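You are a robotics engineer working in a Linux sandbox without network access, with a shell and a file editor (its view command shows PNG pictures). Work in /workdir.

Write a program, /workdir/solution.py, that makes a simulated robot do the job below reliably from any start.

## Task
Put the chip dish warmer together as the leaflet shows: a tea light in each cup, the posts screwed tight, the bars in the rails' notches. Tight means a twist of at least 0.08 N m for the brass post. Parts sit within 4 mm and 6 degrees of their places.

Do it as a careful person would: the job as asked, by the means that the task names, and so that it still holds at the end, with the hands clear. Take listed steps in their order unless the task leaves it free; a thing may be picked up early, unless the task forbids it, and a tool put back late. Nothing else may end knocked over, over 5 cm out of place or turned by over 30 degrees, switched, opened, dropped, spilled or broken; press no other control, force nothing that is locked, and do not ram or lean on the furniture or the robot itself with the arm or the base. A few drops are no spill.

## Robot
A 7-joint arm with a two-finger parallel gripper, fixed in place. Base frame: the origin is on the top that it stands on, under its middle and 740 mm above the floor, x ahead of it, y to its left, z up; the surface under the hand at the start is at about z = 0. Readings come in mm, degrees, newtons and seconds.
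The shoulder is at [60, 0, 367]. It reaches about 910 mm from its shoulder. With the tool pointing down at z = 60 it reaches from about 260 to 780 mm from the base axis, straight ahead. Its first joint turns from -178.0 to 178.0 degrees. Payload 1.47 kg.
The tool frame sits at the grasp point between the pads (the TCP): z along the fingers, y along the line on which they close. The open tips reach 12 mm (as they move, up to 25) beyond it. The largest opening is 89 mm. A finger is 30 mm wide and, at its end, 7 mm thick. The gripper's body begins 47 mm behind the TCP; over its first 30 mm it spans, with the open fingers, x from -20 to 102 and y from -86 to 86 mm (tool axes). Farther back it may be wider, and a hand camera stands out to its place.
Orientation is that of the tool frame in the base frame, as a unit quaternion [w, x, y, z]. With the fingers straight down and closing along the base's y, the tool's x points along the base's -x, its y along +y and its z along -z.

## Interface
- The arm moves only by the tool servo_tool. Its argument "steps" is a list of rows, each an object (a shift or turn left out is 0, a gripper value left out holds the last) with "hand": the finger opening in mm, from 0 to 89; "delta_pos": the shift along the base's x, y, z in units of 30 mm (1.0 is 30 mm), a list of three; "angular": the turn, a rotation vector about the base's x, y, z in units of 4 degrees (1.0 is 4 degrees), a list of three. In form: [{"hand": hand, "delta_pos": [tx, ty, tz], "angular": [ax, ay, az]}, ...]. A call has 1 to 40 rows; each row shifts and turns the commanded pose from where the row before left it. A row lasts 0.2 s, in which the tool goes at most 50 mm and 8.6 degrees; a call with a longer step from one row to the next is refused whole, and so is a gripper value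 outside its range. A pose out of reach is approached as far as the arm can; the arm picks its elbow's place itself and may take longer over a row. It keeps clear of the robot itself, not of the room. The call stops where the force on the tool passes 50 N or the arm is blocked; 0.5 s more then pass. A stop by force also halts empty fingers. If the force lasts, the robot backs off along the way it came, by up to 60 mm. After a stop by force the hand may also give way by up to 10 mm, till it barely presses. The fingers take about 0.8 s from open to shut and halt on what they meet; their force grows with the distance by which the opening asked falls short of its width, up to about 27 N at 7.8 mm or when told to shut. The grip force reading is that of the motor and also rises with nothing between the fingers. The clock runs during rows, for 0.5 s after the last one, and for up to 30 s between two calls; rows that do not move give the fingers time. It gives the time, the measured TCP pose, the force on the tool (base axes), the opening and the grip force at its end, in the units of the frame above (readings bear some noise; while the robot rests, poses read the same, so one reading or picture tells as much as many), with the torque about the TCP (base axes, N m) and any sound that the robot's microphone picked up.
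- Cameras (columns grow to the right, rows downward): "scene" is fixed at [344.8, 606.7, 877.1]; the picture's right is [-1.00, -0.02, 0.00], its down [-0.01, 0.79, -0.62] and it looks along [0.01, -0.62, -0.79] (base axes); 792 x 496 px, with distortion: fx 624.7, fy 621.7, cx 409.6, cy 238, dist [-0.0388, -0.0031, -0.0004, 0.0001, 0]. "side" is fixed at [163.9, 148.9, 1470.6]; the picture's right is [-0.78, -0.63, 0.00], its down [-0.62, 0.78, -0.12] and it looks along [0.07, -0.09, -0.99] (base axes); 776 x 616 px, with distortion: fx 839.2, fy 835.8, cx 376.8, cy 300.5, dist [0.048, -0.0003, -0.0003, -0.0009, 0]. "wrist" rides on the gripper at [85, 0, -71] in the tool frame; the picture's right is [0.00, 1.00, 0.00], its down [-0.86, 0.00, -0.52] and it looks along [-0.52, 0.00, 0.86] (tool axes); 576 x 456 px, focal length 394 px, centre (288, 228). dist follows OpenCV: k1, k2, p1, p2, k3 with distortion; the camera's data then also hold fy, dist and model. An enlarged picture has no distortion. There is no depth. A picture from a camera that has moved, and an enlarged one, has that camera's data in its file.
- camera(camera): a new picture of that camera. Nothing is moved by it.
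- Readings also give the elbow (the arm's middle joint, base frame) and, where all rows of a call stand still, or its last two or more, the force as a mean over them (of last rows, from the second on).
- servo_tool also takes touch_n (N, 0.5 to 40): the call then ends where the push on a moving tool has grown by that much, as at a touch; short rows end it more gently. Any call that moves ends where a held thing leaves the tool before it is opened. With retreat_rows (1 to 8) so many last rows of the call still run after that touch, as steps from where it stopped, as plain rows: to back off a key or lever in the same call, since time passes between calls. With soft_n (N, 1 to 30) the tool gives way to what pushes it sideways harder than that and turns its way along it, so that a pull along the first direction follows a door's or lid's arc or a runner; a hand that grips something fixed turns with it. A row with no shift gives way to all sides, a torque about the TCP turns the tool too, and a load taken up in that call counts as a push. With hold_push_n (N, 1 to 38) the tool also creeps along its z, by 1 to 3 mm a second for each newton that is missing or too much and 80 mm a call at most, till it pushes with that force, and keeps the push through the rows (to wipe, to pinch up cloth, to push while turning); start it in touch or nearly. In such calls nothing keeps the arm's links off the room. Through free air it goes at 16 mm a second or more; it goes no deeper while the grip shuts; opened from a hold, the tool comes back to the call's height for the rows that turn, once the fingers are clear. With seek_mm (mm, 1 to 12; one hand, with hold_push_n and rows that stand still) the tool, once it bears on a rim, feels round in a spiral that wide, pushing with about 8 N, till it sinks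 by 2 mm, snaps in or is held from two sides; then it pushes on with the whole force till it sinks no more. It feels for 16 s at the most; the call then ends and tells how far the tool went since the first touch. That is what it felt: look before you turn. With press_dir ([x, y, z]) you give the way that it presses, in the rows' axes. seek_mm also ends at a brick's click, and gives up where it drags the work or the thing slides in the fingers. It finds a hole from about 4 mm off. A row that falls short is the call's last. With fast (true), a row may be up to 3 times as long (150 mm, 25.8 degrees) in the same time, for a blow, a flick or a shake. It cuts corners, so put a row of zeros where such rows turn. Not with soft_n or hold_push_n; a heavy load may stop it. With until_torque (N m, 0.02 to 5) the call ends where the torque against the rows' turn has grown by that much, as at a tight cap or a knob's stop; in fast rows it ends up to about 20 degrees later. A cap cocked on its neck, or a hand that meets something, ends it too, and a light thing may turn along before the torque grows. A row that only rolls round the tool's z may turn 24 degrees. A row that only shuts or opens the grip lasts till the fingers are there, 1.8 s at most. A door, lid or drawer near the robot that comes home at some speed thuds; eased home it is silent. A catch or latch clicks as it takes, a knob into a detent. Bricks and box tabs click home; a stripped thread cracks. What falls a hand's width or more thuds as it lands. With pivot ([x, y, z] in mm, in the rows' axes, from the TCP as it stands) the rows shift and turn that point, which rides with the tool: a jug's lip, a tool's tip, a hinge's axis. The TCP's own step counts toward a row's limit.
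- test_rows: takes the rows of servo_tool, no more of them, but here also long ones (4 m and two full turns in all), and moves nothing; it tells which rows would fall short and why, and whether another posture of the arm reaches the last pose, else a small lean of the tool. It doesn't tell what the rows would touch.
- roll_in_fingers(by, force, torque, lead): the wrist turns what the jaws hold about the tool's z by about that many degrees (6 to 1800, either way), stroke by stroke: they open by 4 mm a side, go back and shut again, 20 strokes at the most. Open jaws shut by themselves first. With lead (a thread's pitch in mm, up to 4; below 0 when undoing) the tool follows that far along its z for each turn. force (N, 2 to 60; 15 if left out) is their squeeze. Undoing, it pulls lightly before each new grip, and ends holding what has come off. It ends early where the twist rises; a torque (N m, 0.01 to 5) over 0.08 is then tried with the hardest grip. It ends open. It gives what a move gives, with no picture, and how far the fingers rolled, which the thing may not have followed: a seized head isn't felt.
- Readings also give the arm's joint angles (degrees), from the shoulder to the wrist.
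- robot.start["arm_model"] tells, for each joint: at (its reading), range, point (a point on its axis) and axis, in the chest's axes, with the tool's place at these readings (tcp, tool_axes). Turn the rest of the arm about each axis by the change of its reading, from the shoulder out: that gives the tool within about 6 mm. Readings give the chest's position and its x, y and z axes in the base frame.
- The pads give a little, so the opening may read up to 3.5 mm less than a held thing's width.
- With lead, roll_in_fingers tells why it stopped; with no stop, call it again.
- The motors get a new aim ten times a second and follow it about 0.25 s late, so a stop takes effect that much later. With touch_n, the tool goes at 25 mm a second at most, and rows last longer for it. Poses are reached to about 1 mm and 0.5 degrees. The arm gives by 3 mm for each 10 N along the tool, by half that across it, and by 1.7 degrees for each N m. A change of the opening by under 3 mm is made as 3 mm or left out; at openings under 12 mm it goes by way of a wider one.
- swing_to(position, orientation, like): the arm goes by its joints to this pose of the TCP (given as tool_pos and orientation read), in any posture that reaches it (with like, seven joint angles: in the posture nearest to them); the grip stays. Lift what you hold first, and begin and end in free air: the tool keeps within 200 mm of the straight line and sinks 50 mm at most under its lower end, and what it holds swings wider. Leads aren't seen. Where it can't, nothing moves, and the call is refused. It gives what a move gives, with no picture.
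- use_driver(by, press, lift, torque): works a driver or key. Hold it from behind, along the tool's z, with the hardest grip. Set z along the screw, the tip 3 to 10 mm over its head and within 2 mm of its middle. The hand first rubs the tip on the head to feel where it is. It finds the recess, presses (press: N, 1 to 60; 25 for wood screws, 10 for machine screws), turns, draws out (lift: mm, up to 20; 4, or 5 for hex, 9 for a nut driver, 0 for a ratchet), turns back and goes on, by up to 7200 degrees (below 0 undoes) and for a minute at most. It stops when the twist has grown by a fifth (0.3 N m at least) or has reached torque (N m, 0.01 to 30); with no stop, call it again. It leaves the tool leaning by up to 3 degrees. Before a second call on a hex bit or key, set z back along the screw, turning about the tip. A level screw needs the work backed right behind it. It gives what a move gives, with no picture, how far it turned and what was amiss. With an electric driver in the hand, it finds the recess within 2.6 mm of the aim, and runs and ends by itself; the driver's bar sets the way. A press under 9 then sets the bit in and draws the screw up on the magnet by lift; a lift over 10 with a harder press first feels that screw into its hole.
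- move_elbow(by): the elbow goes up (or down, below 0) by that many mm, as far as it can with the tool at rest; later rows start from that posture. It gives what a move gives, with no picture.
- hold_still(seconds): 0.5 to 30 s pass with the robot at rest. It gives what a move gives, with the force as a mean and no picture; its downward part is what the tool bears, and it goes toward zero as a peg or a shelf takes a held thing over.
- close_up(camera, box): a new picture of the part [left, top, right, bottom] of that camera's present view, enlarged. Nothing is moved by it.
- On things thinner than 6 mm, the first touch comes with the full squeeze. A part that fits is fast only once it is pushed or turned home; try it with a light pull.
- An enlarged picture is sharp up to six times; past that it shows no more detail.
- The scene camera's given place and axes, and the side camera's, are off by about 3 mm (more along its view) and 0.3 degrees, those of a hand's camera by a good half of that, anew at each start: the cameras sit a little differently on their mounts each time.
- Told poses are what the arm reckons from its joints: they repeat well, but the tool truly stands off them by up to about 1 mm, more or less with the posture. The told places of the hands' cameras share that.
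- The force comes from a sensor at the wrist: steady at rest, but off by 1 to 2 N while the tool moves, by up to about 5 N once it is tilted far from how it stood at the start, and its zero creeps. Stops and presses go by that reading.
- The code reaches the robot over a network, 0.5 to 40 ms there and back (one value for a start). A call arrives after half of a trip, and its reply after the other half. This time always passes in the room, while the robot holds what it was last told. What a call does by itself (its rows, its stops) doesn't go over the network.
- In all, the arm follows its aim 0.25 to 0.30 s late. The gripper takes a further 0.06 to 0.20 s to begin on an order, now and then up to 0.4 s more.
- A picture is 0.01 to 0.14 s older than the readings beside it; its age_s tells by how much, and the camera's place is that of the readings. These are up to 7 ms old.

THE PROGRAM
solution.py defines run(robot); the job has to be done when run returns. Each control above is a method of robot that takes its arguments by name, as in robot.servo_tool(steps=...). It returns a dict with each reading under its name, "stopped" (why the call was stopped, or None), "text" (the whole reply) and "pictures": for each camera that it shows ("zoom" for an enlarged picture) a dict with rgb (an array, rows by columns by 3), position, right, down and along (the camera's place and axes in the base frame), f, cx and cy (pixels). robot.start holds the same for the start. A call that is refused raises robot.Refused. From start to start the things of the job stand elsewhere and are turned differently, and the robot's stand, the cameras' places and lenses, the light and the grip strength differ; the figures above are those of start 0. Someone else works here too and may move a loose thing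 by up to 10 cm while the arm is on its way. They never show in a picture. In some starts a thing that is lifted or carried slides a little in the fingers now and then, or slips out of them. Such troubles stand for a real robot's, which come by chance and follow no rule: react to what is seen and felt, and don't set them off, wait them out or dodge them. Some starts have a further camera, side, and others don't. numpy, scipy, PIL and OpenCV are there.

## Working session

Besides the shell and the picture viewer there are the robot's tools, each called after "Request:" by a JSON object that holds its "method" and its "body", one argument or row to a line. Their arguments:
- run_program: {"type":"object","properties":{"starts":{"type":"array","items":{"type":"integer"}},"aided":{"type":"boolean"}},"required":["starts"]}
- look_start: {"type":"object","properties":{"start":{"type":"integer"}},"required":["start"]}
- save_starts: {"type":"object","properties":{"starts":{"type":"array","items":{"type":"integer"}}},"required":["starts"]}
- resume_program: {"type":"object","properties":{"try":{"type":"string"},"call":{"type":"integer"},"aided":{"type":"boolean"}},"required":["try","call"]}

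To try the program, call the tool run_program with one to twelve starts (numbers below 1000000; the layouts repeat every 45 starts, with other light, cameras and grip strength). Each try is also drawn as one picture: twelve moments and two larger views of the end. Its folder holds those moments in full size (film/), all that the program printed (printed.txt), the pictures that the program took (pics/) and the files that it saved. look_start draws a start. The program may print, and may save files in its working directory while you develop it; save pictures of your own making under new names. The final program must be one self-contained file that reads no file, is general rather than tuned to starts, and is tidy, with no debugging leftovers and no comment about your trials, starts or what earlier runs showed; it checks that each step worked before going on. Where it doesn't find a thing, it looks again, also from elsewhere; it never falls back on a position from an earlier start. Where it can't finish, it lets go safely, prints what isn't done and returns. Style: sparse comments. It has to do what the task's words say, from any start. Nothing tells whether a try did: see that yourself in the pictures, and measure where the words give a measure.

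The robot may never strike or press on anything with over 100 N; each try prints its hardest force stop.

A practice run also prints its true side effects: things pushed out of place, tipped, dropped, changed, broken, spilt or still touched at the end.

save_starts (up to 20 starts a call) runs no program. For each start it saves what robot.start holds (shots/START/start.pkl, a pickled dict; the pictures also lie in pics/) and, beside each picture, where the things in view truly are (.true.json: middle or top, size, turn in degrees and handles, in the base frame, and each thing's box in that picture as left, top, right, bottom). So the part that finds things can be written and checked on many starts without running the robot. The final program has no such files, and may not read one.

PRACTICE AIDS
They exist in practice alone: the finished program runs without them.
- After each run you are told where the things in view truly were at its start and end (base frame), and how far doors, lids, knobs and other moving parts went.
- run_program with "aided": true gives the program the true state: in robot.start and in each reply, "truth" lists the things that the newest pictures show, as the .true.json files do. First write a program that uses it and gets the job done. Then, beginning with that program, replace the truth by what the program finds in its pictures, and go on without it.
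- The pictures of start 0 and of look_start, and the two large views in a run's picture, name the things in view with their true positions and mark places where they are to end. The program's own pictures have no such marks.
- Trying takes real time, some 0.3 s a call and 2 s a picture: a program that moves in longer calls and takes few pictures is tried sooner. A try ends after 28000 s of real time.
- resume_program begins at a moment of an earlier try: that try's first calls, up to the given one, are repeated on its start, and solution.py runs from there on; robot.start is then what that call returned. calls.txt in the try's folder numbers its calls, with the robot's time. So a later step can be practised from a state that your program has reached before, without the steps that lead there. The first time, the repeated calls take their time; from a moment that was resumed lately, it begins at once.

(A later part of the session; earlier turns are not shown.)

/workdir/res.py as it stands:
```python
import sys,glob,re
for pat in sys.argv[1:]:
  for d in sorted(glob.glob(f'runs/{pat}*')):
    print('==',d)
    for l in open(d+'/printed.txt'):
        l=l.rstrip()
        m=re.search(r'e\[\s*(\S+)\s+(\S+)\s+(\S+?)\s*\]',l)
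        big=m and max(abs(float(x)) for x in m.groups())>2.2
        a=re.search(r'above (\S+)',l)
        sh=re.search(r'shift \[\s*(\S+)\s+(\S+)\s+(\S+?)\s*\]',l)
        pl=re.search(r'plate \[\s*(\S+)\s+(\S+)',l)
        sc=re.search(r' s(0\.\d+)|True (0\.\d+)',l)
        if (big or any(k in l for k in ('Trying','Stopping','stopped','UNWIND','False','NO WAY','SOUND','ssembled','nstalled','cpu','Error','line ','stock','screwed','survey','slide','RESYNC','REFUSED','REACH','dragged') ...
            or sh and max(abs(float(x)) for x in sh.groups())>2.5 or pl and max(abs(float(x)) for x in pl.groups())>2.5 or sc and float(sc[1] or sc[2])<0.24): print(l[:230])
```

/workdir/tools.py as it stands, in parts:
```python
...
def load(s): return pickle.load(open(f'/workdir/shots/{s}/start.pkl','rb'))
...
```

```bash
cd /workdir; python3 res.py 040_start65 040_start72 | uniq | cut -c1-220 | awk '!(/NO WAY/ && s[$4$5$6$7]++>1)' | head -120
```

```text
== runs/040_start65
  #11 plate [ 3.1 -1.  -0.3] -0.07 s0.47 f0.97
  stock 16
-- #11 t=14 survey
  #13 REACH [107. -15. -96. 166. -51.  19. 103.] [133.0, -61.0, 649.0] out of reach, approached as far as the arm can: row 1
  #23 dragged ((-108.0, -56.0, 0), array([353.43163676, 162.63074839,  23.99303776]))
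  #25 plate [ 29.5 -21.5  -0.2] 15.77 s0.47 f0.98
  #34 dragged ((108.0, -56.0, 0), array([279.79248279, 365.69052924,  24.01314203]))
  #36 plate [ 0.3  8.5 -0.1] 3.8 s0.43 f0.98
-- #36 t=78 slide_plate
  #48 REACH [175. -94. -92. 105. -95.  89.  43.] [355.0, 29.1, 342.1] out of reach, approached as far as the arm can: row 8 (row 8: joint 1 at its end (1 is at the shoulder); short by 35.0 mm and 3.0 degrees)
  #49 REACH [175. -94. -92. 105. -95.  89.  43.] [355.1, 28.8, 343.0] out of reach, approached as far as the arm can: row 1
  #50 REACH [175. -94. -92. 105. -95.  89.  43.] [355.0, 29.0, 342.0] out of reach, approached as far as the arm can: row 1 (row 1: joint 1 at its end (1 is at the shoulder); short by 34.0 mm and 3.0 degrees)
  #52 UNWIND [ 60. -25.  -1. 141.  -0.  64.   0.]
  #82 RESYNC [-2.2 -0.9 -0. ] [0.1 0.1 0.1] [  8.  63.  68. 116. -72.  60.  38.]
  #125 REACH [ -10.   81.   58.  134. -175.   27.   85.] [357.0, -9.0, 385.0] out of reach, approached as far as the arm can: row 1
  #128 UNWIND [ 76. -26.   2. 142.   1.  64.  -1.]
  #139 REACH [144.  44. -68. 134.  63.  47. -44.] [-86.9, 168.8, 562.9] out of reach, approached as far as the arm can: row 1
  #142 REACH [140.  46. -67. 129.  55.  55. -40.] [-81.0, 184.0, 554.0] out of reach, approached as far as the arm can: row 1
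  #144 REACH [144.  44. -68. 135.  63.  46. -45.] [-86.9, 168.0, 564.0] out of reach, approached as far as the arm can: row 1
  #147 REACH [139.  47. -67. 128.  55.  56. -40.] [-81.0, 186.1, 551.8] out of reach, approached as far as the arm can: row 1
  #175 screwed True -65:0.01 240:0.02 -238:0.02 240:0.04 -240:0.02 240:0.03 -240:0.02 240:0.01 -240:0.02 240:0.02!J-6 6:0.11 6:0.13 6:0.16 6:0.28 -72:0.01 [126.  50. -64. 132.  70.  48. -53.]
  #177 seated post True 0.52 [ 1.6 -0.3  0.9] [-0.1  0.1 -0.1] e[ 0.8 -2.8 -0.8] tilt 0/0
  #188 REACH [145.  45. -68. 135.  64.  47. -46.] [-92.2, 165.9, 562.0] out of reach, approached as far as the arm can: row 1
  #191 REACH [140.  48. -67. 128.  56.  56. -40.] [-85.2, 185.0, 549.1] out of reach, approached as far as the arm can: row 1
  #193 REACH [145.  45. -68. 135.  64.  46. -46.] [-92.0, 167.1, 561.0] out of reach, approached as far as the arm can: row 1
  #196 REACH [140.  47. -67. 128.  56.  56. -40.] [-84.0, 185.0, 550.9] out of reach, approached as far as the arm can: row 1
  #203 REACH [154.  29. -74. 150.  57.  34. -34.] [-57.9, 114.0, 615.0] out of reach, approached as far as the arm can: row 1
  #206 REACH [151.  40. -75. 144.  55.  50. -34.] [-88.0, 140.2, 584.1] out of reach, approached as far as the arm can: row 1
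  #208 REACH [153.  28. -74. 151.  54.  33. -32.] [-49.9, 111.9, 619.8] out of reach, approached as far as the arm can: row 1
  #211 REACH [150.  37. -74. 144.  53.  48. -33.] [-79.1, 137.9, 591.0] out of reach, approached as far as the arm can: row 1
  #218 above 8.3 F [ 0.3  0.1 -0.6] J [127.  19. -47. 152.  43.  20. -26.]
  #219 servo_tool stopped: stopped in row 3: it sank and bears again, or is held from two sides; the commanded pose is now the measured o [0.3, 0.5, -1.2]
  #235 screwed True -91:0.02 240:0.03 -225:0.00 240:0.01 -239:0.02 240:0.02 -240:0.01 240:0.01 -240:0.01 240:-0.04!J-5 6:0.11 6:0.12 6:0.17 6:0.03 6:0.32 -51:0.01 [124.  20. -43. 152.  48.  18. -23.]
  #276 screwed True -183:0.00 240:0.02 -240:0.00 240:0.02 -240:0.01 240:-0.01 -240:0.00 240:0.00 -240:0.00 240:-0.06!J-12 6:0.13 6:0.13 6:0.26 57:0.00 [-59.  61.  76. 148. -85.  58.  64.]
  #278 seated post True 0.47 [-0.3 -1.7  0.1] [-0.  -0.1  0. ] e[-2.7 -0.7 -0.8] tilt 0/0
Trying again: the post is not where it was.
  stock [('rai', 322, -50, 18), ('rai', 386, -50, 18), ('bar', 204, -20, 18), ('bar', 203, -191, 14), ('bar', 204, 35, 19), ('bar', 204, -76, 18), ('pos', 99, 428, 15)]
  #303 REACH [ 87. -31. -74. 173. -64.  34.  39.] [104.1, -140.0, 626.0] out of reach, approached as far as the arm can: row 1
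  #326 screwed True -174:-0.01 240:0.00 -240:0.00 240:0.02 -240:0.00 240:0.01 -240:0.00 240:0.01 -240:0.00 240:-0.06!J-11 6:0.11 6:0.11 6:0.12 6:0.26 41:0.00 [ 101.  -62. -100.  169.  -94.   60.   54.]
  #334 load rail shift [ 0.1 -0.   3. ] [ 0.  -0.9  0.1] e[-0.2 -0.6 -0.7] tilt 1/1 w 21.9 s0.50 f0.85
  #408 plate [ 0.3 -3.2 -0.1] 0.18 s0.44 f0.97
  #408 seated bar False 0.50 [5.1 0.3 0.2] [ 1.2 -0.5 -0.1] e[ 4.1  1.3 -0.9] tilt 0/0
  #408 seated bar True 0.40 [ 3.8  0.6 -0. ] [ 1.1 -0.7  0.4] e[ 2.5  1.1 -0.8] tilt 0/0
  #408 seated bar False 0.28 [ 4.1 -0.1  0. ] [0.2 1.1 0.2] e[ 2.4  0.7 -0.8] tilt 0/0
  #408 seated bar False 0.32 [ 4.8  0.3 -0.3] [ 1.3  0.1 -0.1] e[ 3.   0.9 -0.8] tilt 0/0
Trying again: the bar is not where it was.
  stock [('bar', 285, 173, 89), ('bar', 233, 314, 89)]
Trying again: the bar is not where it was.
  stock [('bar', 233, 314, 89)]
Trying again: the bar is not where it was.
  stock []
  #432 REACH [ 175.  -37. -106.  118.  -57.   41.   38.] [251.0, 35.1, 592.9] out of reach, approached as far as the arm can: row 1
  #435 UNWIND [ 63. -25.  -0. 141.   0.  64.  -0.]
  stock []
  stock [('bar', 444, 87, 9)]
  #441 NO WAY bar at [444.  87.   9.] lean 10 twist -0 w 88.8 Fz -0.9
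Trying again: the bar can't be brought to its place.
  stock [('bar', 444, 87, 9)]
  #445 NO WAY bar at [444.  87.   9.] lean 15 twist -0 w 88.8 Fz -0.4
Trying again: the bar can't be brought to its place.
  stock [('bar', 444, 87, 9)]
Trying again: the bar can't be brought to its place.
  stock [('bar', 444, 87, 9)]
Trying again: the bar can't be brought to its place.
  stock [('bar', 444, 87, 9)]
Stopping: too many setbacks.
Not installed: 3 x bar
{'camera': [92.0, 0.0, 107.0], 'servo_tool': [340.0, 786.0, 1203.0], 'move_elbow': [23.0, 28.0, 34.0], 'swing_to': [3.0, 10.0, 10.0]} cpu 81
== runs/040_start72
  #11 plate [ -8.8 -14.3  -0.2] -0.13 s0.38 f0.99
  stock 16
-- #11 t=18 survey
  #32 dragged ((-108.0, -56.0, 0), array([ 301.33884662, -233.93472508,   23.9912151 ]))
  #34 plate [ 11.3 -40.1  -0. ] 19.18 s0.40 f0.99
-- #34 t=81 slide_plate
Trying again: the cup is not where it was.
  stock [('rai', 169, -358, 18), ('rai', 122, -334, 17), ('bar', -20, -309, 18), ('bar', 59, -230, 18), ('bar', 99, -191, 18), ('bar', -79, -332, 15), ('pos', 324, 266, 11), ('pos', 355, 99, 21), ('pos', 485, 236, 21), (
  #153 screwed True -179:0.00 240:0.02 -240:0.00 240:0.02 -240:-0.01 240:0.01 -240:0.00 240:0.02 -240:0.00 240:-0.11!J-12 6:0.11 6:0.13 6:0.12 6:0.05 6:0.30 42:-0.01 [-98.  78.  80. 148. -92.  74.  60.]
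  #171 REACH [ 55. -25. -70. 172. -57.  29.  36.] [39.9, -116.9, 639.9] out of reach, approached as far as the arm can: row 1
  #181 above 7.6 F [ 0.4 -0.2 -1.8] J [ 72. -59. -98. 168. -90.  58.  53.]
  #182 servo_tool stopped: stopped in row 3: it sank and bears again, or is held from two sides; the commanded pose is now the measured o [-0.1, 0.4, -0.4]
  #196 screwed True -175:-0.01 240:0.01 -240:0.00 240:0.01 -240:0.00 240:0.02 -240:0.00 240:0.01 -240:0.00 240:-0.08!J-8 6:0.11 6:0.11 6:0.27 46:0.00 [  73.  -61. -100.  168.  -94.   60.   56.]
  #198 seated post True 0.47 [-1.8  2.   0.7] [-0.3  0.2 -0.3] e[ 2.4  0.7 -0.6] tilt 0/0
  #200 refit post e[ 9.4 -9.6  2.1] tilt 76/105 s0.41 f0.86
  #204 load post shift [-0.3 -0.1 -0.1] [-0. -0. -0.] e[ 1.6 -0.3 12.4] tilt 0/179 w 21.5 s0.30 f0.95
Trying again: stopped in row 4: the force on the tool changed by as much as was asked; the commanded pose now lies on the row's line, as far along as the tool got.
  #208 load post shift [ 1.2  0.  -1.8] [-0.4 -0.4 -0.6] e[ 0.2  0.4 14.5] tilt 1/179 w 21.5 s0.34 f0.94
  stock [('rai', 169, -358, 18), ('rai', 122, -334, 17), ('bar', -20, -309, 18), ('bar', 59, -230, 18), ('bar', 99, -191, 18), ('bar', -79, -332, 15), ('pos', 357, 84, 21), ('pos', 405, 186, 53)]
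  #218 refit post e[-8.5 -6.3 -0.5] tilt 0/180 s0.26 f0.95
  #220 refit post e[-7.2 -5.1 -0.2] tilt 4/180 s0.31 f0.94
  #224 load post shift [0.1 0.1 0.4] [-0.7 -3.6 -0. ] e[-6.6  5.3  0.9] tilt 4/176 w 21.8 s0.33 f0.95
  #226 above -2.3 F [ 0.4 -0.1 -1.4] J [  46.  -61. -105.  151.  -90.   55.   52.]
  #229 screwed False -172:-0.01 240:0.01 -68:-0.01 [  45.  -61. -104.  151.  -90.   56.   52.]
Trying again: the post won't tighten.
  stock [('rai', 169, -358, 18), ('rai', 122, -334, 17), ('bar', -20, -309, 18), ('bar', 59, -230, 18), ('bar', 99, -191, 18), ('bar', -79, -332, 15), ('pos', 357, 84, 21), ('pos', 380, -229, 11)]
  #267 above 8.0 F [ 0.5  0.  -1.8] J [  49.  -54. -104.  149.  -80.   53.   50.]
  #268 servo_tool stopped: stopped in row 3: it sank and bears again, or is held from two sides; the commanded pose is now the measured o [0.2, 1.1, -0.3]
  #283 screwed True -169:0.00 240:0.01 -239:0.00 240:0.00 -240:-0.01 240:0.01 -240:0.01 240:0.03 -240:0.00 240:-0.06!J0 6:0.09 6:0.14 6:0.12 6:0.30 25:0.00 [  48.  -57. -105.  148.  -83.   55.   49.]
  #285 NO WAY post at [ 380. -229.   11.] lean -0 twist 5 w 36.6 Fz 0.1
Trying again: the post can't be brought to its place.
  stock [('rai', 169, -358, 18), ('rai', 122, -334, 17), ('bar', -20, -309, 18), ('bar', 59, -230, 18), ('bar', 99, -191, 18), ('bar', -79, -332, 15), ('pos', 380, -229, 11)]
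  #290 NO WAY post at [ 380. -229.   11.] lean 10 twist 0 w 88.8 Fz -0.4
Trying again: the post can't be brought to its place.
  stock [('rai', 169, -358, 18), ('rai', 122, -334, 17), ('bar', -20, -309, 18), ('bar', 59, -230, 18), ('bar', 99, -191, 18), ('bar', -79, -332, 15), ('pos', 379, -229, 11)]
  #294 NO WAY post at [ 379. -229.   11.] lean 10 twist 1 w 88.8 Fz -0.1
Trying again: the post can't be brought to its place.
  stock [('rai', 169, -358, 18), ('rai', 122, -334, 17), ('bar', -20, -309, 18), ('bar', 59, -230, 18), ('bar', 99, -191, 18), ('bar', -79, -332, 15), ('pos', 380, -230, 11)]
Trying again: the post can't be brought to its place.
  stock [('rai', 169, -358, 18), ('rai', 122, -334, 17), ('bar', -20, -309, 18), ('bar', 59, -230, 18), ('bar', 99, -191, 18), ('bar', -79, -332, 15), ('pos', 380, -230, 11)]
Trying again: the post can't be brought to its place.
  stock [('rai', 169, -358, 18), ('rai', 122, -334, 17), ('bar', -20, -309, 18), ('bar', 59, -230, 18), ('bar', 99, -191, 18), ('bar', -79, -332, 15), ('pos', 380, -230, 11)]
Trying again: the post can't be brought to its place.
  stock [('rai', 169, -358, 18), ('rai', 122, -334, 17), ('bar', -20, -309, 18), ('bar', 59, -230, 18), ('bar', 99, -191, 18), ('bar', -79, -332, 15), ('pos', 380, -229, 11)]
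Trying again: the post can't be brought to its place.
  stock [('rai', 169, -358, 18), ('rai', 122, -334, 17), ('bar', -20, -309, 18), ('bar', 59, -230, 18), ('bar', 99, -191, 18), ('bar', -79, -332, 15), ('pos', 380, -229, 11)]
Stopping: too many setbacks.
Not installed: 1 x post, 2 x rail, 4 x bar
{'camera': [72.0, 0.0, 81.0], 'servo_tool': [239.0, 660.0, 966.0], 'move_elbow': [4.0, 7.0, 11.0]} cpu 101
```

```bash
cd /workdir && python3 res.py 040_start115 040_start66 040_start94 040_start73 | uniq | cut -c1-200 | grep -v 'stock \[' | head -120
```

```text
== runs/040_start115
  #11 plate [-24.1 -10.1  -0.2] -0.22 s0.48 f0.98
  stock 16
-- #11 t=17 survey
-- #11 t=17 slide_plate
Trying again: stopped in row 10: the force on the tool changed by as much as was asked; the commanded pose now lies on the row's line, as far along as the tool got.
  #57 above 2.6 F [ 0.   0.7 -0.4] J [  80.  -44. -126.  135.  -70.   36.   54.]
  #61 RESYNC [-0.   3.8 -2.3] [ 0.2 -0.2  1.2] [ 112.  -62. -123.   95.  -60.   58.   38.]
  #103 REACH [ 147.  -36. -160.  139. -160.   57.  166.] [246.1, -100.2, 577.0] out of reach, approached as far as the arm can: row 1
  #136 screwed True -170:0.01 240:0.01 -238:0.00 240:0.02 -240:0.01 240:0.02 -241:0.00 240:-0.01 -240:0.01 240:-0.04!J-9 6:0.10 6:0.12 6:0.28 42:0.01 [  77.  -61. -113.  120.  -72.   57.   50.]
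  #176 screwed True -176:0.01 240:0.02 -240:0.01 240:0.02 -240:0.01 240:0.01 -240:0.01 240:0.02 -240:0.01 240:-0.06!J-14 6:0.12 6:0.14 6:0.11 6:0.19 47:0.01 [  74.  -74. -102.  133.  -86.   70.   56.]
  #179 REACH [ 155.  -91. -109.   20.  -56.  107.   34.] [345.8, -78.0, 342.9] out of reach, approached as far as the arm can: row 7 (row 7: the arm is stretched; short by 6.0 mm and 1.0 degrees)
  #180 REACH [ 154.  -86. -131.   28.  -34.  101.   33.] [341.8, -93.1, 353.9] out of reach, approached as far as the arm can: row 1
Trying again: the grip missed the post.
  #231 screwed True -171:0.01 240:0.03 -240:0.01 240:-0.01 -240:0.01 240:0.00 -241:0.01 240:0.01 -240:0.00 240:-0.09!J-14 6:0.13 6:0.24 54:0.01 [  29.  -61. -104.  147.  -85.   59.   52.]
Trying again: the post is not where it was.
  #283 screwed True -170:0.01 240:0.01 -240:0.00 240:0.02 -240:0.00 240:0.01 -240:0.00 240:0.02 -240:0.00 240:-0.09!J-8 6:0.12 6:0.14 6:0.27 40:0.00 [  19.  -70. -100.  165.  -95.   68.   49.]
  #328 load bar shift [0.3 0.  2.6] [-0.  -0.5  0. ] e[-0.6  0.8  0.4] tilt 1/0 w 9.9 s0.43 f0.99
  #339 RESYNC [-0.  -2.  -0.9] [-0.2 -0.2 -0.2] [ 27. -50. -90. 150. -55.  58.  74.]
  #361 plate [-0.4 -2.8 -0.1] 0.27 s0.66 f0.99
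  #361 seated bar True 0.46 [2.6 1.5 0.3] [ 0.2 -1.5 -0.7] e[ 1.3 -3.  -1. ] tilt 0/0
All assembled.
{'camera': [75.0, 0.0, 84.0], 'servo_tool': [279.0, 705.0, 1099.0], 'move_elbow': [8.0, 10.0, 12.0]} cpu 50
== runs/040_start66
  stock 16
-- #11 t=17 survey
  #13 REACH [-104.   -3.   57.  170.   14.   13.   48.] [100.0, -21.9, 661.1] out of reach, approached as far as the arm can: row 1
  #22 dragged ((-108.0, -56.0, 0), array([ 300.73316561, -233.13949522,   24.00316593]))
  #24 plate [ 10.6 -38.8  -0.2] 19.41 s0.41 f0.98
-- #24 t=62 slide_plate
  #124 screwed True -178:-0.01 240:-0.01 -240:-0.02 240:0.00 -240:-0.02 240:0.00 -240:-0.01 240:0.00 -240:-0.02 240:-0.12!J-14 6:0.12 6:0.11 6:0.27 55:-0.01 [-94.  61.  76. 148. -84.  58.  58.]
  #145 servo_tool stopped: stopped in row 5: the held thing left the tool; the commanded pose is now the measured one [0.3, 0.3, 0.0]
Trying again: stopped in row 5: the held thing left the tool; the commanded pose is now the measured one.
  #162 REACH [ 56. -25. -71. 172. -57.  28.  35.] [41.0, -115.9, 640.1] out of reach, approached as far as the arm can: row 1
  #182 screwed True -174:-0.02 240:0.00 -240:-0.01 240:-0.02 -240:-0.02 240:0.00 -240:-0.02 240:0.00 -240:-0.01 240:-0.12!J-18 6:0.13 6:0.20 61:-0.01 [  73.  -62. -100.  167.  -92.   61.   54.]
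  #230 screwed True -172:-0.02 240:-0.04 -240:-0.03 240:-0.01 -241:-0.01 240:-0.01 -240:-0.01 240:0.00 -240:-0.01 240:-0.15!J-17 6:0.12 6:0.27 57:-0.02 [  48.  -61. -104.  148.  -85.   58.   52.]
  #243 REACH [ 174.  -47. -125.  153. -120.   88.  162.] [297.1, 18.9, 546.0] out of reach, approached as far as the arm can: row 1
  #246 UNWIND [ 31. -25.   1. 141.   0.  64.  -1.]
  #266 REACH [  5. -31. -77. 171. -64.  35.  45.] [-78.2, -62.1, 623.2] out of reach, approached as far as the arm can: row 1
  #289 screwed True -180:-0.02 240:0.00 -240:-0.03 240:0.00 -240:-0.02 240:-0.03 -239:-0.03 240:0.01 -240:-0.02 240:-0.09!J-8 6:0.09 6:0.09 6:0.22 50:-0.02 [  18.  -63. -100.  168.  -93.   62.   60.]
  #302 above 3.1 F [ 0.9 -0.5 -2. ] J [ 61. -52. -97. 153. -77.  54. 143.]
  #315 above 8.9 F [ 1.1 -1.  -2.7] J [  15.  -65. -100.  169.  -62.   53.  101.]
  #316 servo_tool stopped: stopped in row 3: it sank and bears again, or is held from two sides; the commanded pose is now the measured o [-0.4, -0.9, -1.7]
  #339 above 8.6 F [ 0.3  0.1 -2. ] J [ 57. -22. -85. 160. -36.  40.  32.]
  #340 servo_tool stopped: stopped in row 3: it sank and bears again, or is held from two sides; the commanded pose is now the measured o [-0.1, 0.2, -1.7]
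  #364 seated bar True 0.36 [ 1.1 -0.8 -0.4] [1.5 0.3 0.3] e[-2.9 -0.1 -0.8] tilt 0/0
All assembled.
{'camera': [70.0, 0.0, 77.0], 'servo_tool': [282.0, 700.0, 1075.0], 'move_elbow': [12.0, 17.0, 21.0], 'swing_to': [1.0, 3.0, 3.0]} cpu 53
== runs/040_start94
  #11 plate [-13.3  -7.6  -0.1] -0.03 s0.39 f0.98
  stock 16
-- #11 t=18 survey
  #20 dragged ((-108.0, -56.0, 0), array([ 301.70908276, -234.33599282,   23.99394633]))
  #22 plate [ 11.5 -39.1  -0.2] 19.49 s0.45 f0.98
-- #22 t=63 slide_plate
  #100 REACH [ 170.  -91. -104.  124. -103.  134.  175.] [357.0, -1.1, 347.9] out of reach, approached as far as the arm can: row 1
  #103 UNWIND [ 32. -25.   1. 141.   0.  64.  -0.]
  #141 screwed True -55:-0.01 240:-0.03 -239:-0.02 240:0.00 -240:-0.02 240:-0.01 -240:-0.01 240:-0.01 -240:0.00 240:-0.03!J-9 6:0.07 6:0.11 6:0.14 6:0.30 -80:-0.01 [-101.  -56.  106.  148.   82.   54.
  #160 REACH [-149.   14.  142.  175.  -30.   18.   18.] [49.0, -44.9, 661.0] out of reach, approached as far as the arm can: row 1
  #165 REACH [-149.   15.  142.  175.  -28.   19.   16.] [46.8, -45.7, 661.1] out of reach, approached as far as the arm can: row 1
  #172 above 6.1 F [-0.6 -0.1 -1.6] J [-136.    0.  138.  174.   -0.    5.   -2.]
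  #189 screwed True -102:0.02 240:-0.01 -221:-0.01 240:-0.02 -240:-0.01 240:-0.04 -241:-0.01 240:0.01 -240:-0.01 240:-0.03 -241:0.00 240:-0.12!J13 6:-0.11 6:0.05 6:0.22 -48:-0.02 [-129.   -6.  141.  1
  #191 seated post False 0.13 [1.5 0.9 0.5] [-0.6 -0.1 -0. ] e[-12.5  -1.2  -0.6] tilt 0/0
Trying again: the post doesn't sit right.
  #196 plate [ 3.1 -5.3 -0.1] -3.14 s0.41 f0.95
  #211 screwed True -180:-0.01 240:-0.12!J-118 6:0.11 6:0.13 6:0.08 6:0.19 154:-0.02 [-102.   58.   78.  165.  -93.   57.   60.]
  #248 screwed True -175:-0.02 240:-0.04 -240:-0.02 240:-0.04 -240:-0.02 240:-0.01 -240:-0.02 240:-0.02 -240:-0.02 240:-0.09!J-13 6:0.10 6:0.11 6:0.27 50:-0.02 [-139.   94.   82.  149.  -99.   89.   5
  #275 REACH [ -0. -25. -69. 173. -58.  28.  45.] [-48.0, -48.1, 640.0] out of reach, approached as far as the arm can: row 1
  #299 screwed True -184:-0.02 240:-0.04 -240:-0.01 240:-0.03 -240:-0.03 240:-0.03 -240:-0.02 240:-0.01 -240:-0.03 240:-0.09!J-16 6:0.11 6:0.12 6:0.15 62:-0.03 [  18.  -63. -100.  168.  -94.   62.   6
  #319 above 13.1 F [-0.6 -0.2 -1.5] J [ 65. -72. -85. 167. -84.  94.  -9.]
  #320 servo_tool stopped: stopped in row 3: it sank and bears again, or is held from two sides; the commanded pose is now the measured o [-0.1, 0.0, -1.4]
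All assembled.
{'camera': [71.0, 0.0, 85.0], 'servo_tool': [293.0, 751.0, 1223.0], 'move_elbow': [11.0, 16.0, 21.0], 'swing_to': [1.0, 4.0, 4.0]} cpu 51
== runs/040_start73
  #11 plate [-6.2 -2.7 -0.1] 0.07 s0.40 f0.99
  stock 16
-- #11 t=16 survey
  #22 dragged ((-108.0, -56.0, 0), array([ 301.46767521, -231.8311731 ,   23.99730105]))
  #24 plate [ 12.6 -37.1  -0.2] 19.14 s0.44 f0.99
-- #24 t=64 slide_plate
  #102 REACH [ 175.  -45. -127.  151. -120.   85.  161.] [291.9, 20.9, 551.9] out of reach, approached as far as the arm can: row 1
  #105 UNWIND [ 30. -25.   0. 141.   0.  64.  -0.]
  #111 REACH [-42. -68. 128. 159.   8.  -6. 106.] [-124.0, 220.1, 446.0] out of reach, approached as far as the arm can: row 1 (row 1: the arm would meet the robot's body; short by 26.0 mm and 0.0 deg
  #112 REACH [-42. -68. 128. 159.   8.  -6. 106.] [-124.0, 220.1, 446.0] out of reach, approached as far as the arm can: row 1
  #113 REACH [-42. -68. 128. 159.   8.  -6. 106.] [-124.0, 220.1, 446.0] out of reach, approached as far as the arm can: row 1 (row 1: the arm would meet the robot's body; short by 27.0 mm and 0.0 deg
  #114 REACH [-42. -68. 128. 159.   8.  -6. 106.] [-124.0, 220.1, 446.0] out of reach, approached as far as the arm can: row 1 (row 1: the arm would meet the robot's body; short by 46.0 mm and 0.0 deg
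  #115 REACH [-40. -71. 131. 155.  50.  -4.  73.] [-136.1, 215.0, 427.9] out of reach, approached as far as the arm can: row 2 (row 2: the arm would meet the robot's body; short by 17.0 mm and 2.0 deg
  #115 UNWIND [-40. -71. 131. 155.  50.  -4.  73.]
  #116 REACH [-40. -71. 131. 155.  50.  -4.  73.] [-136.9, 215.1, 428.0] out of reach, approached as far as the arm can: row 1 (row 1: the arm would meet the robot's body; short by 25.0 mm and 0.0 deg
Trying again: out of reach, approached as far as the arm can.
  #117 REACH [-40. -71. 131. 155.  50.  -4.  73.] [-136.9, 215.1, 428.0] out of reach, approached as far as the arm can: row 1 (row 1: the arm would meet the robot's body; short by 15.0 mm and 0.0 deg
  #118 REACH [-40. -71. 131. 155.  50.  -4.  73.] [-136.9, 215.1, 428.0] out of reach, approached as far as the arm can: row 1 (row 1: the arm would meet the robot's body; short by 25.0 mm and 0.0 deg
  #119 REACH [-40. -71. 131. 155.  50.  -4.  73.] [-136.9, 215.1, 428.0] out of reach, approached as far as the arm can: row 1
  #120 REACH [-40. -71. 131. 155.  50.  -4.  73.] [-136.9, 215.1, 428.0] out of reach, approached as far as the arm can: row 1 (row 1: the arm would meet the robot's body; short by 25.0 mm and 0.0 deg
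  #121 REACH [-40. -71. 131. 155.  50.  -4.  73.] [-136.9, 215.1, 428.0] out of reach, approached as far as the arm can: row 1 (row 1: the arm would meet the robot's body; short by 41.0 mm and 0.0 deg
  #122 REACH [-40. -71. 131. 155.  50.  -4.  73.] [-136.9, 215.1, 428.0] out of reach, approached as far as the arm can: row 1 (row 1: the arm would meet the robot's body; short by 45.0 mm and 6.0 deg
  #122 UNWIND [-40. -71. 131. 155.  50.  -4.  73.]
  #123 REACH [-40. -71. 131. 155.  50.  -4.  73.] [-136.9, 215.1, 428.0] out of reach, approached as far as the arm can: row 1 (row 1: the arm would meet the robot's body; short by 25.0 mm and 0.0 deg
Trying again: out of reach, approached as far as the arm can.
  #124 REACH [-40. -71. 131. 155.  50.  -4.  73.] [-136.9, 215.1, 428.0] out of reach, approached as far as the arm can: row 1 (row 1: the arm would meet the robot's body; short by 15.0 mm and 0.0 deg
  #125 REACH [-40. -71. 131. 155.  50.  -4.  73.] [-136.9, 215.1, 428.0] out of reach, approached as far as the arm can: row 1 (row 1: the arm would meet the robot's body; short by 25.0 mm and 0.0 deg
  #126 REACH [-40. -71. 131. 155.  50.  -4.  73.] [-136.9, 215.1, 428.0] out of reach, approached as far as the arm can: row 1
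  #127 REACH [-40. -71. 131. 155.  50.  -4.  73.] [-136.9, 215.1, 428.0] out of reach, approached as far as the arm can: row 1 (row 1: the arm would meet the robot's body; short by 25.0 mm and 0.0 deg
  #128 REACH [-40. -71. 131. 155.  50.  -4.  73.] [-136.9, 215.1, 428.0] out of reach, approached as far as the arm can: row 1 (row 1: the arm would meet the robot's body; short by 41.0 mm and 0.0 deg
  #129 REACH [-40. -71. 131. 155.  50.  -4.  73.] [-136.9, 215.1, 428.0] out of reach, approached as far as the arm can: row 1 (row 1: the arm would meet the robot's body; short by 45.0 mm and 6.0 deg
  #129 UNWIND [-40. -71. 131. 155.  50.  -4.  73.]
  #130 REACH [-40. -71. 131. 155.  50.  -4.  73.] [-136.9, 215.1, 428.0] out of reach, approached as far as the arm can: row 1 (row 1: the arm would meet the robot's body; short by 25.0 mm and 0.0 deg
Trying again: out of reach, approached as far as the arm can.
  #131 REACH [-40. -71. 131. 155.  50.  -4.  73.] [-136.9, 215.1, 428.0] out of reach, approached as far as the arm can: row 1 (row 1: the arm would meet the robot's body; short by 15.0 mm and 0.0 deg
  #138 servo_tool stopped: stopped in row 5: the held thing left the tool; the commanded pose is now the measured one [-0.3, 0.2, 0.4]
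Trying again: stopped in row 5: the held thing left the tool; the commanded pose is now the measured one.
  #150 REACH [ 174.  -46. -144.  108.  -35.   75.    6.] [303.9, 7.1, 537.9] out of reach, approached as far as the arm can: row 1
  #153 UNWIND [ 21. -26.   0. 141.   0.  64.  -0.]
  #182 screwed True -70:-0.01 240:0.00 -240:-0.03 240:0.00 -240:-0.02 240:0.00 -240:-0.02 240:-0.01 -240:-0.02 240:-0.06!J-16 6:0.11 6:0.11 6:0.38 -51:-0.03 [ 81.  57. -75. 148.  83.  55. -49.]
  #186 refit post e[ 0.1 -1.1 -7.1] tilt 90/76 s0.57 f0.98
  #190 refit post e[ 0.1 -1.1 -7.1] tilt 90/76 s0.58 f0.98
Trying again: the post can't be made out.
  #206 REACH [143.  84. -47. 146.  72.  13.  59.] [-153.1, 207.8, 362.0] out of reach, approached as far as the arm can: row 4 (row 4: the arm would meet the robot's body; short by 8.0 mm and 0.0 degr
  #239 screwed True -78:-0.02 240:-0.01 -240:-0.02 240:-0.01 -240:-0.02 240:-0.01 -240:-0.03 240:-0.02 -240:-0.02 240:-0.07!J-15 6:0.08 6:0.10 6:0.13 6:0.32 -50:-0.03 [111.  54. -80. 167.  91.  52. -4
  #243 NO WAY post at [346. 226.  11.] lean 0 twist 18 w 44.0 Fz 0.3
```

```bash
cd /workdir && sed -n '/#100 /,/#112 /p' runs/040_start73/printed.txt | cut -c1-260 | head -40; sed -n '100,113p' runs/040_start73/calls.txt | cut -c1-400; sed -n '/#129 UNW/,/#153 /p' runs/040_start73/printed.txt | cut -c1-200; python3 res.py 040_start73 | tail -22 | cut -c1-200
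```

```text
  #100 picked post at [402. 188.  21.] lean -35 twist -37 w 21.6 Fz -1.3
  #102 REACH [ 175.  -45. -127.  151. -120.   85.  161.] [291.9, 20.9, 551.9] out of reach, approached as far as the arm can: row 1
  #105 UNWIND [ 30. -25.   0. 141.   0.  64.  -0.]
  #107 load post shift [-0.   0.   0.1] [-0.  0. -0.] e[0.  0.4 0.9] tilt 0/1 w 21.3 s0.43 f0.95
  #109 above 1.1 F [-0.2  1.   0.7] J [-51. -76. 126. 154. -10. -13. 120.]
-- #110 t=202 set down
  #111 REACH [-42. -68. 128. 159.   8.  -6. 106.] [-124.0, 220.1, 446.0] out of reach, approached as far as the arm can: row 1 (row 1: the arm would meet the robot's body; short by 26.0 mm and 0.0 degrees)
  #112 REACH [-42. -68. 128. 159.   8.  -6. 106.] [-124.0, 220.1, 446.0] out of reach, approached as far as the arm can: row 1
100 181.8 s servo_tool
101 185.6 s servo_tool
102 186.5 s move_elbow
103 187.7 s servo_tool
104 189.5 s servo_tool
105 192.8 s swing_to
106 196.6 s servo_tool
107 196.6 s camera
108 198.0 s servo_tool
109 199.7 s servo_tool
110 202.3 s servo_tool
111 203.7 s servo_tool
112 204.5 s move_elbow
113 205.4 s servo_tool
  #129 UNWIND [-40. -71. 131. 155.  50.  -4.  73.]
  #130 REACH [-40. -71. 131. 155.  50.  -4.  73.] [-136.9, 215.1, 428.0] out of reach, approached as far as the arm can: row 1 (row 1: the arm would meet the robot's body; short by 25.0 mm and 0.0 deg
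Trying again: out of reach, approached as far as the arm can.
  #131 REACH [-40. -71. 131. 155.  50.  -4.  73.] [-136.9, 215.1, 428.0] out of reach, approached as far as the arm can: row 1 (row 1: the arm would meet the robot's body; short by 15.0 mm and 0.0 deg
  #134 elbow 628->520 [-100.  -21.  132.  143.   35.   28.   33.] [-72. -56. 103. 138.  74.  57.   9.]
  #135 refit post e[-0.1  0.3 -0.5] tilt 0/0 s0.52 f0.96
  #137 picked post at [407. 189.  43.] lean -0 twist -59 w 21.9 Fz -1.0
  #138 servo_tool stopped: stopped in row 5: the held thing left the tool; the commanded pose is now the measured one [-0.3, 0.2, 0.4]
Trying again: stopped in row 5: the held thing left the tool; the commanded pose is now the measured one.
  #144 plate [ 1.2 -0.3 -0.2] 0.15 s0.43 f0.98
  stock [('rai', 83, -452, 18), ('rai', 124, -334, 18), ('bar', -19, -309, 18), ('bar', 61, -230, 18), ('bar', 21, -270, 18), ('bar', 100, -190, 18), ('pos', 345, 227, 11), ('pos', 426, 276, 19), ('po
-- #144 t=238 recover
  #146 refit post e[-0.5 -0.  -0.1] tilt 90/90 s0.54 f0.95
  #148 picked post at [404. 109.  21.] lean 55 twist 63 w 21.9 Fz -1.1
  #150 REACH [ 174.  -46. -144.  108.  -35.   75.    6.] [303.9, 7.1, 537.9] out of reach, approached as far as the arm can: row 1
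  #153 UNWIND [ 21. -26.   0. 141.   0.  64.  -0.]
  #131 REACH [-40. -71. 131. 155.  50.  -4.  73.] [-136.9, 215.1, 428.0] out of reach, approached as far as the arm can: row 1 (row 1: the arm would meet the robot's body; short by 15.0 mm and 0.0 deg
  #138 servo_tool stopped: stopped in row 5: the held thing left the tool; the commanded pose is now the measured one [-0.3, 0.2, 0.4]
Trying again: stopped in row 5: the held thing left the tool; the commanded pose is now the measured one.
  stock [('rai', 83, -452, 18), ('rai', 124, -334, 18), ('bar', -19, -309, 18), ('bar', 61, -230, 18), ('bar', 21, -270, 18), ('bar', 100, -190, 18), ('pos', 345, 227, 11), ('pos', 426, 276, 19), ('po
  #150 REACH [ 174.  -46. -144.  108.  -35.   75.    6.] [303.9, 7.1, 537.9] out of reach, approached as far as the arm can: row 1
  #153 UNWIND [ 21. -26.   0. 141.   0.  64.  -0.]
  #182 screwed True -70:-0.01 240:0.00 -240:-0.03 240:0.00 -240:-0.02 240:0.00 -240:-0.02 240:-0.01 -240:-0.02 240:-0.06!J-16 6:0.11 6:0.11 6:0.38 -51:-0.03 [ 81.  57. -75. 148.  83.  55. -49.]
  #186 refit post e[ 0.1 -1.1 -7.1] tilt 90/76 s0.57 f0.98
  #190 refit post e[ 0.1 -1.1 -7.1] tilt 90/76 s0.58 f0.98
Trying again: the post can't be made out.
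  stock [('rai', 83, -452, 18), ('rai', 124, -334, 18), ('bar', -19, -309, 18), ('bar', 61, -230, 18), ('bar', 21, -270, 18), ('bar', 100, -190, 18), ('pos', 346, 227, 11), ('pos', 426, 276, 18), ('po
  #206 REACH [143.  84. -47. 146.  72.  13.  59.] [-153.1, 207.8, 362.0] out of reach, approached as far as the arm can: row 4 (row 4: the arm would meet the robot's body; short by 8.0 mm and 0.0 degr
  #239 screwed True -78:-0.02 240:-0.01 -240:-0.02 240:-0.01 -240:-0.02 240:-0.01 -240:-0.03 240:-0.02 -240:-0.02 240:-0.07!J-15 6:0.08 6:0.10 6:0.13 6:0.32 -50:-0.03 [111.  54. -80. 167.  91.  52. -4
  #243 NO WAY post at [346. 226.  11.] lean 0 twist 18 w 44.0 Fz 0.3
  #289 screwed True -76:-0.01 240:0.00 -240:-0.02 240:0.00 -240:-0.02 240:0.00 -240:-0.02 240:0.00 -240:-0.02 240:-0.07!J-19 6:0.08 6:0.10 6:0.38 -41:-0.01 [ 49.  78. -80. 148.  92.  75. -43.]
  #293 NO WAY post at [326. 183.  11.] lean 10 twist 90 w 86.7 Fz 0.8
  #338 screwed True -66:-0.01 240:0.01 -240:-0.01 240:0.00 -240:-0.02 240:0.01 -240:-0.01 240:0.01 -240:-0.02 240:-0.07!J-17 6:0.12 6:0.29 -49:-0.01 [ 56.  48. -80. 168.  89.  47. -54.]
  #346 load rail shift [0.1 0.  3.2] [ 0.1 -0.6 -0.1] e[ 0.1  0.3 -0.7] tilt 1/0 w 21.9 s0.33 f0.71
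  #409 RESYNC [-1.7  1.3 -0.1] [0.3 0.  0.1] [ 79.  72. -93. 145.  65.  93. -38.]
  #417 seated bar True 0.40 [-1.4  0.2  0.1] [-1.1 -0.7  0.2] e[-1.   2.3 -0.5] tilt 0/0
All assembled.
{'camera': [82.0, 0.0, 94.0], 'servo_tool': [322.0, 774.0, 1186.0], 'move_elbow': [12.0, 16.0, 18.0], 'swing_to': [2.0, 7.0, 10.0]} cpu 64
```

```bash
cd /workdir && python3 -c "
from tools import *
s=load(0); 
import pprint; pprint.pprint(s['arm_model']); print(s.keys()); print(s['joint angles'], s['tool_pos'], s['elbow'])"; cat off.py; cat dev_c.py
```

```text
{'at': [83.47, -43.63, -62.46, 126.07, -38.42, 80.31, -143.16],
 'axis': [[0.0, 0.0, 1.0],
          [-0.9935, 0.1137, 0.0],
          [-0.0784, -0.6855, 0.7238],
          [-0.3865, 0.6902, 0.6118],
          [0.789, 0.591, -0.1683],
          [-0.5996, 0.8003, -0.001],
          [0.0006, -0.0008, -1.0]],
 'point': [[60.0, 0.0, 0.0],
           [60.0, 0.0, 0.0],
           [37.0, -200.9, 212.1],
           [85.3, -188.7, 228.9],
           [392.5, -18.7, 231.1],
           [392.5, -18.7, 231.1],
           [453.4, 26.8, 134.1]],
 'range': [[-175.0, 175.0],
           [-116.0, 118.0],
           [-175.0, 175.0],
           [-3.0, 181.0],
           [-175.0, 175.0],
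           [-95.0, 178.0],
           [-175.0, 175.0]],
 'slides': [False, False, False, False, False, False, False],
 'tcp': [453.5, 26.7, -15.7],
 'tool_axes': [[-1.0, 0.0, -0.0006],
               [0.0, 1.0, -0.0008],
               [0.0006, -0.0008, -1.0]]}
dict_keys(['stopped', 'text', 'time', 'tool_pos', 'orientation', 'wrist_force', 'wrist_torque', 'gripper_width', 'grip_force', 'joint angles', 'elbow', 'chest position', 'chest axes', 'pictures', 'arm_model'])
[83.5, -43.6, -62.5, 126.1, -38.4, 80.3, -143.2] [453.4, 26.8, 351.5] [85.1, -189.0, 596.0]
from tools import *
G={}; exec(source()+open('dev_hook.py').read(),G); globals().update(G)
import time,glob
np.set_printoptions(suppress=True,linewidth=200)
def job_at(run,call):
    st=pickle.load(open(f'runs/{run}/state{call}.pkl','rb'))
    class R: start=load(0)
    return restore(R,st)
def view_at(run,call,mount=None):
    d=pickle.load(open(f'runs/{run}/view{call:04d}.pkl','rb')); p=dict(d['pic']); p['rgb']=cv2.imdecode(p['rgb'],1); tool=Pose(*d['tool'])
    return View(p,tool*(mount or Pose(*d['mount']))).without([(fingers(round(d['width'])),tool),(STAND,Pose())]),tool,d
def run(robot):
    if robot.start["time"]<1: return _run(spy(robot)),report()
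    job=restore(spy(robot),STATE)
    job.survey=job.slide_plate=lambda: None
    if 'SETUP' in globals(): SETUP(job)
    try: job.assemble()
    except Setback as e: print('STOP',e)
    job.withdraw(); print([s.name for s,_ in job.open_seats()]); report()
```

View /workdir/runs/040_start73/film.png

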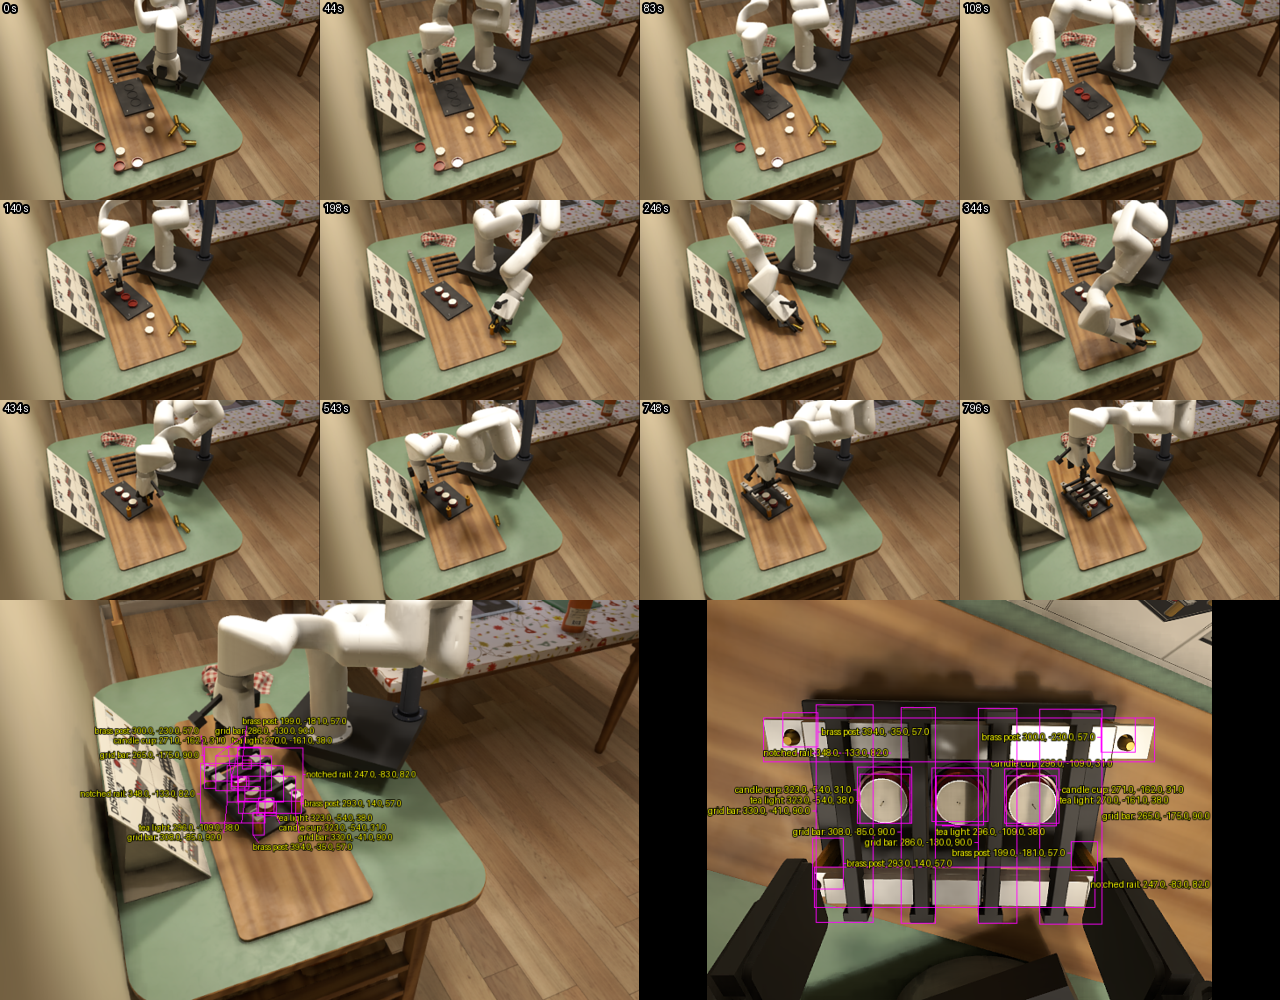

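```bash
cd /workdir && cat t21.py | head -60; grep -h "REACH" runs/0[34]*/printed.txt | sed 's/out of reach, approached as far as the arm can//' | cut -c1-170 | awk '{k=$3$4$5$6$7$8$9$10; if(!s[k]++) print}' | head -80
```

```text
from off import *
for run,call in (('031_start46',14),('031_start53',11),('025_start5',11)):
    job=job_at(run,call); r=job.room; g,b=plate_shift(r)
    print(r.plate.pose.p.round(1),round(heading(r.plate.pose.R[:,0]),1),'->',g.p.round(1),round(heading(g.R[:,0]),1),r.plate.pose.local(g.p).round(1),[t.shape.name for t in b])
  #158 REACH [ 175. -104. -113.  148. -130.  149.  165.] [341.9, 25.0, 276.0] : row 1
  #160 REACH [ 174. -106. -104.  152. -124.  156.  164.] [343.0, 23.0, 276.8] : row 2 (row 2: the arm would meet the robot's body; short by 29.0 mm and 0.0 degrees)
  #161 REACH [ 175. -102. -100.  152. -124.  156.  164.] [347.0, 28.0, 295.0] : row 1 (row 1: the arm would meet the robot's body; short by 9.0 mm and 1.0 degrees)
  #96 REACH [ -35.   36.   22.  140. -160.   58.  164.] [243.0, -104.9, 577.0] : row 1
  #103 REACH [  -3.   60.  -30.   70. -150.  -58.  159.] [334.0, -40.2, 476.0] : row 1
  #13 REACH [ 15.  -4. -72. 170. -19.  12.  70.] [68.0, -50.0, 660.0] : row 1
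  #128 REACH [119.  76. -51. 135. 173.  -4. -61.] [-46.9, 274.9, 404.0] : row 1
  #137 REACH [-154.  -81.  153.   49. -154.  -90.  168.] [338.0, 106.1, 364.9] : row 1
  #139 REACH [-159.  -60.  169.   61. -172.  -95.  175.] [324.0, 90.9, 470.2] : row 4 (row 4: joint 6, 7 at its end (1 is at the shoulder); short by 47.0 mm and 0.0 degre
  #145 REACH [-160.  -87.  166.   35. -167.  -94.  176.] [341.9, 87.0, 331.8] : row 4 (row 4: joint 6, 7 at its end (1 is at the shoulder); short by 6.0 mm and 0.0 degree
  #147 REACH [-141.  -37.  149.  112. -151.  -39.  154.] [242.1, 112.0, 575.1] : row 1
  #200 REACH [ 56. -25. -71. 172. -57.  28.  34.] [41.8, -116.0, 641.0] : row 1
  #103 REACH [ 147.  -36. -160.  139. -160.   57.  166.] [246.1, -100.2, 577.0] : row 1
  #179 REACH [ 155.  -91. -109.   20.  -56.  107.   34.] [345.8, -78.0, 342.9] : row 7 (row 7: the arm is stretched; short by 6.0 mm and 1.0 degrees)
  #180 REACH [ 154.  -86. -131.   28.  -34.  101.   33.] [341.8, -93.1, 353.9] : row 1
  #13 REACH [107. -15. -96. 166. -51.  19. 103.] [133.0, -61.0, 649.0] : row 1
  #48 REACH [175. -94. -92. 105. -95.  89.  43.] [355.0, 29.1, 342.1] : row 8 (row 8: joint 1 at its end (1 is at the shoulder); short by 35.0 mm and 3.0 degrees)
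  #49 REACH [175. -94. -92. 105. -95.  89.  43.] [355.1, 28.8, 343.0] : row 1
  #125 REACH [ -10.   81.   58.  134. -175.   27.   85.] [357.0, -9.0, 385.0] : row 1
  #139 REACH [144.  44. -68. 134.  63.  47. -44.] [-86.9, 168.8, 562.9] : row 1
  #142 REACH [140.  46. -67. 129.  55.  55. -40.] [-81.0, 184.0, 554.0] : row 1
  #144 REACH [144.  44. -68. 135.  63.  46. -45.] [-86.9, 168.0, 564.0] : row 1
  #147 REACH [139.  47. -67. 128.  55.  56. -40.] [-81.0, 186.1, 551.8] : row 1
  #188 REACH [145.  45. -68. 135.  64.  47. -46.] [-92.2, 165.9, 562.0] : row 1
  #191 REACH [140.  48. -67. 128.  56.  56. -40.] [-85.2, 185.0, 549.1] : row 1
  #193 REACH [145.  45. -68. 135.  64.  46. -46.] [-92.0, 167.1, 561.0] : row 1
  #196 REACH [140.  47. -67. 128.  56.  56. -40.] [-84.0, 185.0, 550.9] : row 1
  #203 REACH [154.  29. -74. 150.  57.  34. -34.] [-57.9, 114.0, 615.0] : row 1
  #206 REACH [151.  40. -75. 144.  55.  50. -34.] [-88.0, 140.2, 584.1] : row 1
  #208 REACH [153.  28. -74. 151.  54.  33. -32.] [-49.9, 111.9, 619.8] : row 1
  #211 REACH [150.  37. -74. 144.  53.  48. -33.] [-79.1, 137.9, 591.0] : row 1
  #303 REACH [ 87. -31. -74. 173. -64.  34.  39.] [104.1, -140.0, 626.0] : row 1
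  #432 REACH [ 175.  -37. -106.  118.  -57.   41.   38.] [251.0, 35.1, 592.9] : row 1
  #13 REACH [-104.   -3.   57.  170.   14.   13.   48.] [100.0, -21.9, 661.1] : row 1
  #162 REACH [ 56. -25. -71. 172. -57.  28.  35.] [41.0, -115.9, 640.1] : row 1
  #243 REACH [ 174.  -47. -125.  153. -120.   88.  162.] [297.1, 18.9, 546.0] : row 1
  #266 REACH [  5. -31. -77. 171. -64.  35.  45.] [-78.2, -62.1, 623.2] : row 1
  #171 REACH [ 55. -25. -70. 172. -57.  29.  36.] [39.9, -116.9, 639.9] : row 1
  #102 REACH [ 175.  -45. -127.  151. -120.   85.  161.] [291.9, 20.9, 551.9] : row 1
  #111 REACH [-42. -68. 128. 159.   8.  -6. 106.] [-124.0, 220.1, 446.0] : row 1 (row 1: the arm would meet the robot's body; short by 26.0 mm and 0.0 degrees)
  #115 REACH [-40. -71. 131. 155.  50.  -4.  73.] [-136.1, 215.0, 427.9] : row 2 (row 2: the arm would meet the robot's body; short by 17.0 mm and 2.0 degrees)
  #116 REACH [-40. -71. 131. 155.  50.  -4.  73.] [-136.9, 215.1, 428.0] : row 1 (row 1: the arm would meet the robot's body; short by 25.0 mm and 0.0 degrees)
  #150 REACH [ 174.  -46. -144.  108.  -35.   75.    6.] [303.9, 7.1, 537.9] : row 1
  #206 REACH [143.  84. -47. 146.  72.  13.  59.] [-153.1, 207.8, 362.0] : row 4 (row 4: the arm would meet the robot's body; short by 8.0 mm and 0.0 degrees)
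  #100 REACH [ 170.  -91. -104.  124. -103.  134.  175.] [357.0, -1.1, 347.9] : row 1
  #160 REACH [-149.   14.  142.  175.  -30.   18.   18.] [49.0, -44.9, 661.0] : row 1
  #165 REACH [-149.   15.  142.  175.  -28.   19.   16.] [46.8, -45.7, 661.1] : row 1
  #275 REACH [ -0. -25. -69. 173. -58.  28.  45.] [-48.0, -48.1, 640.0] : row 1
```

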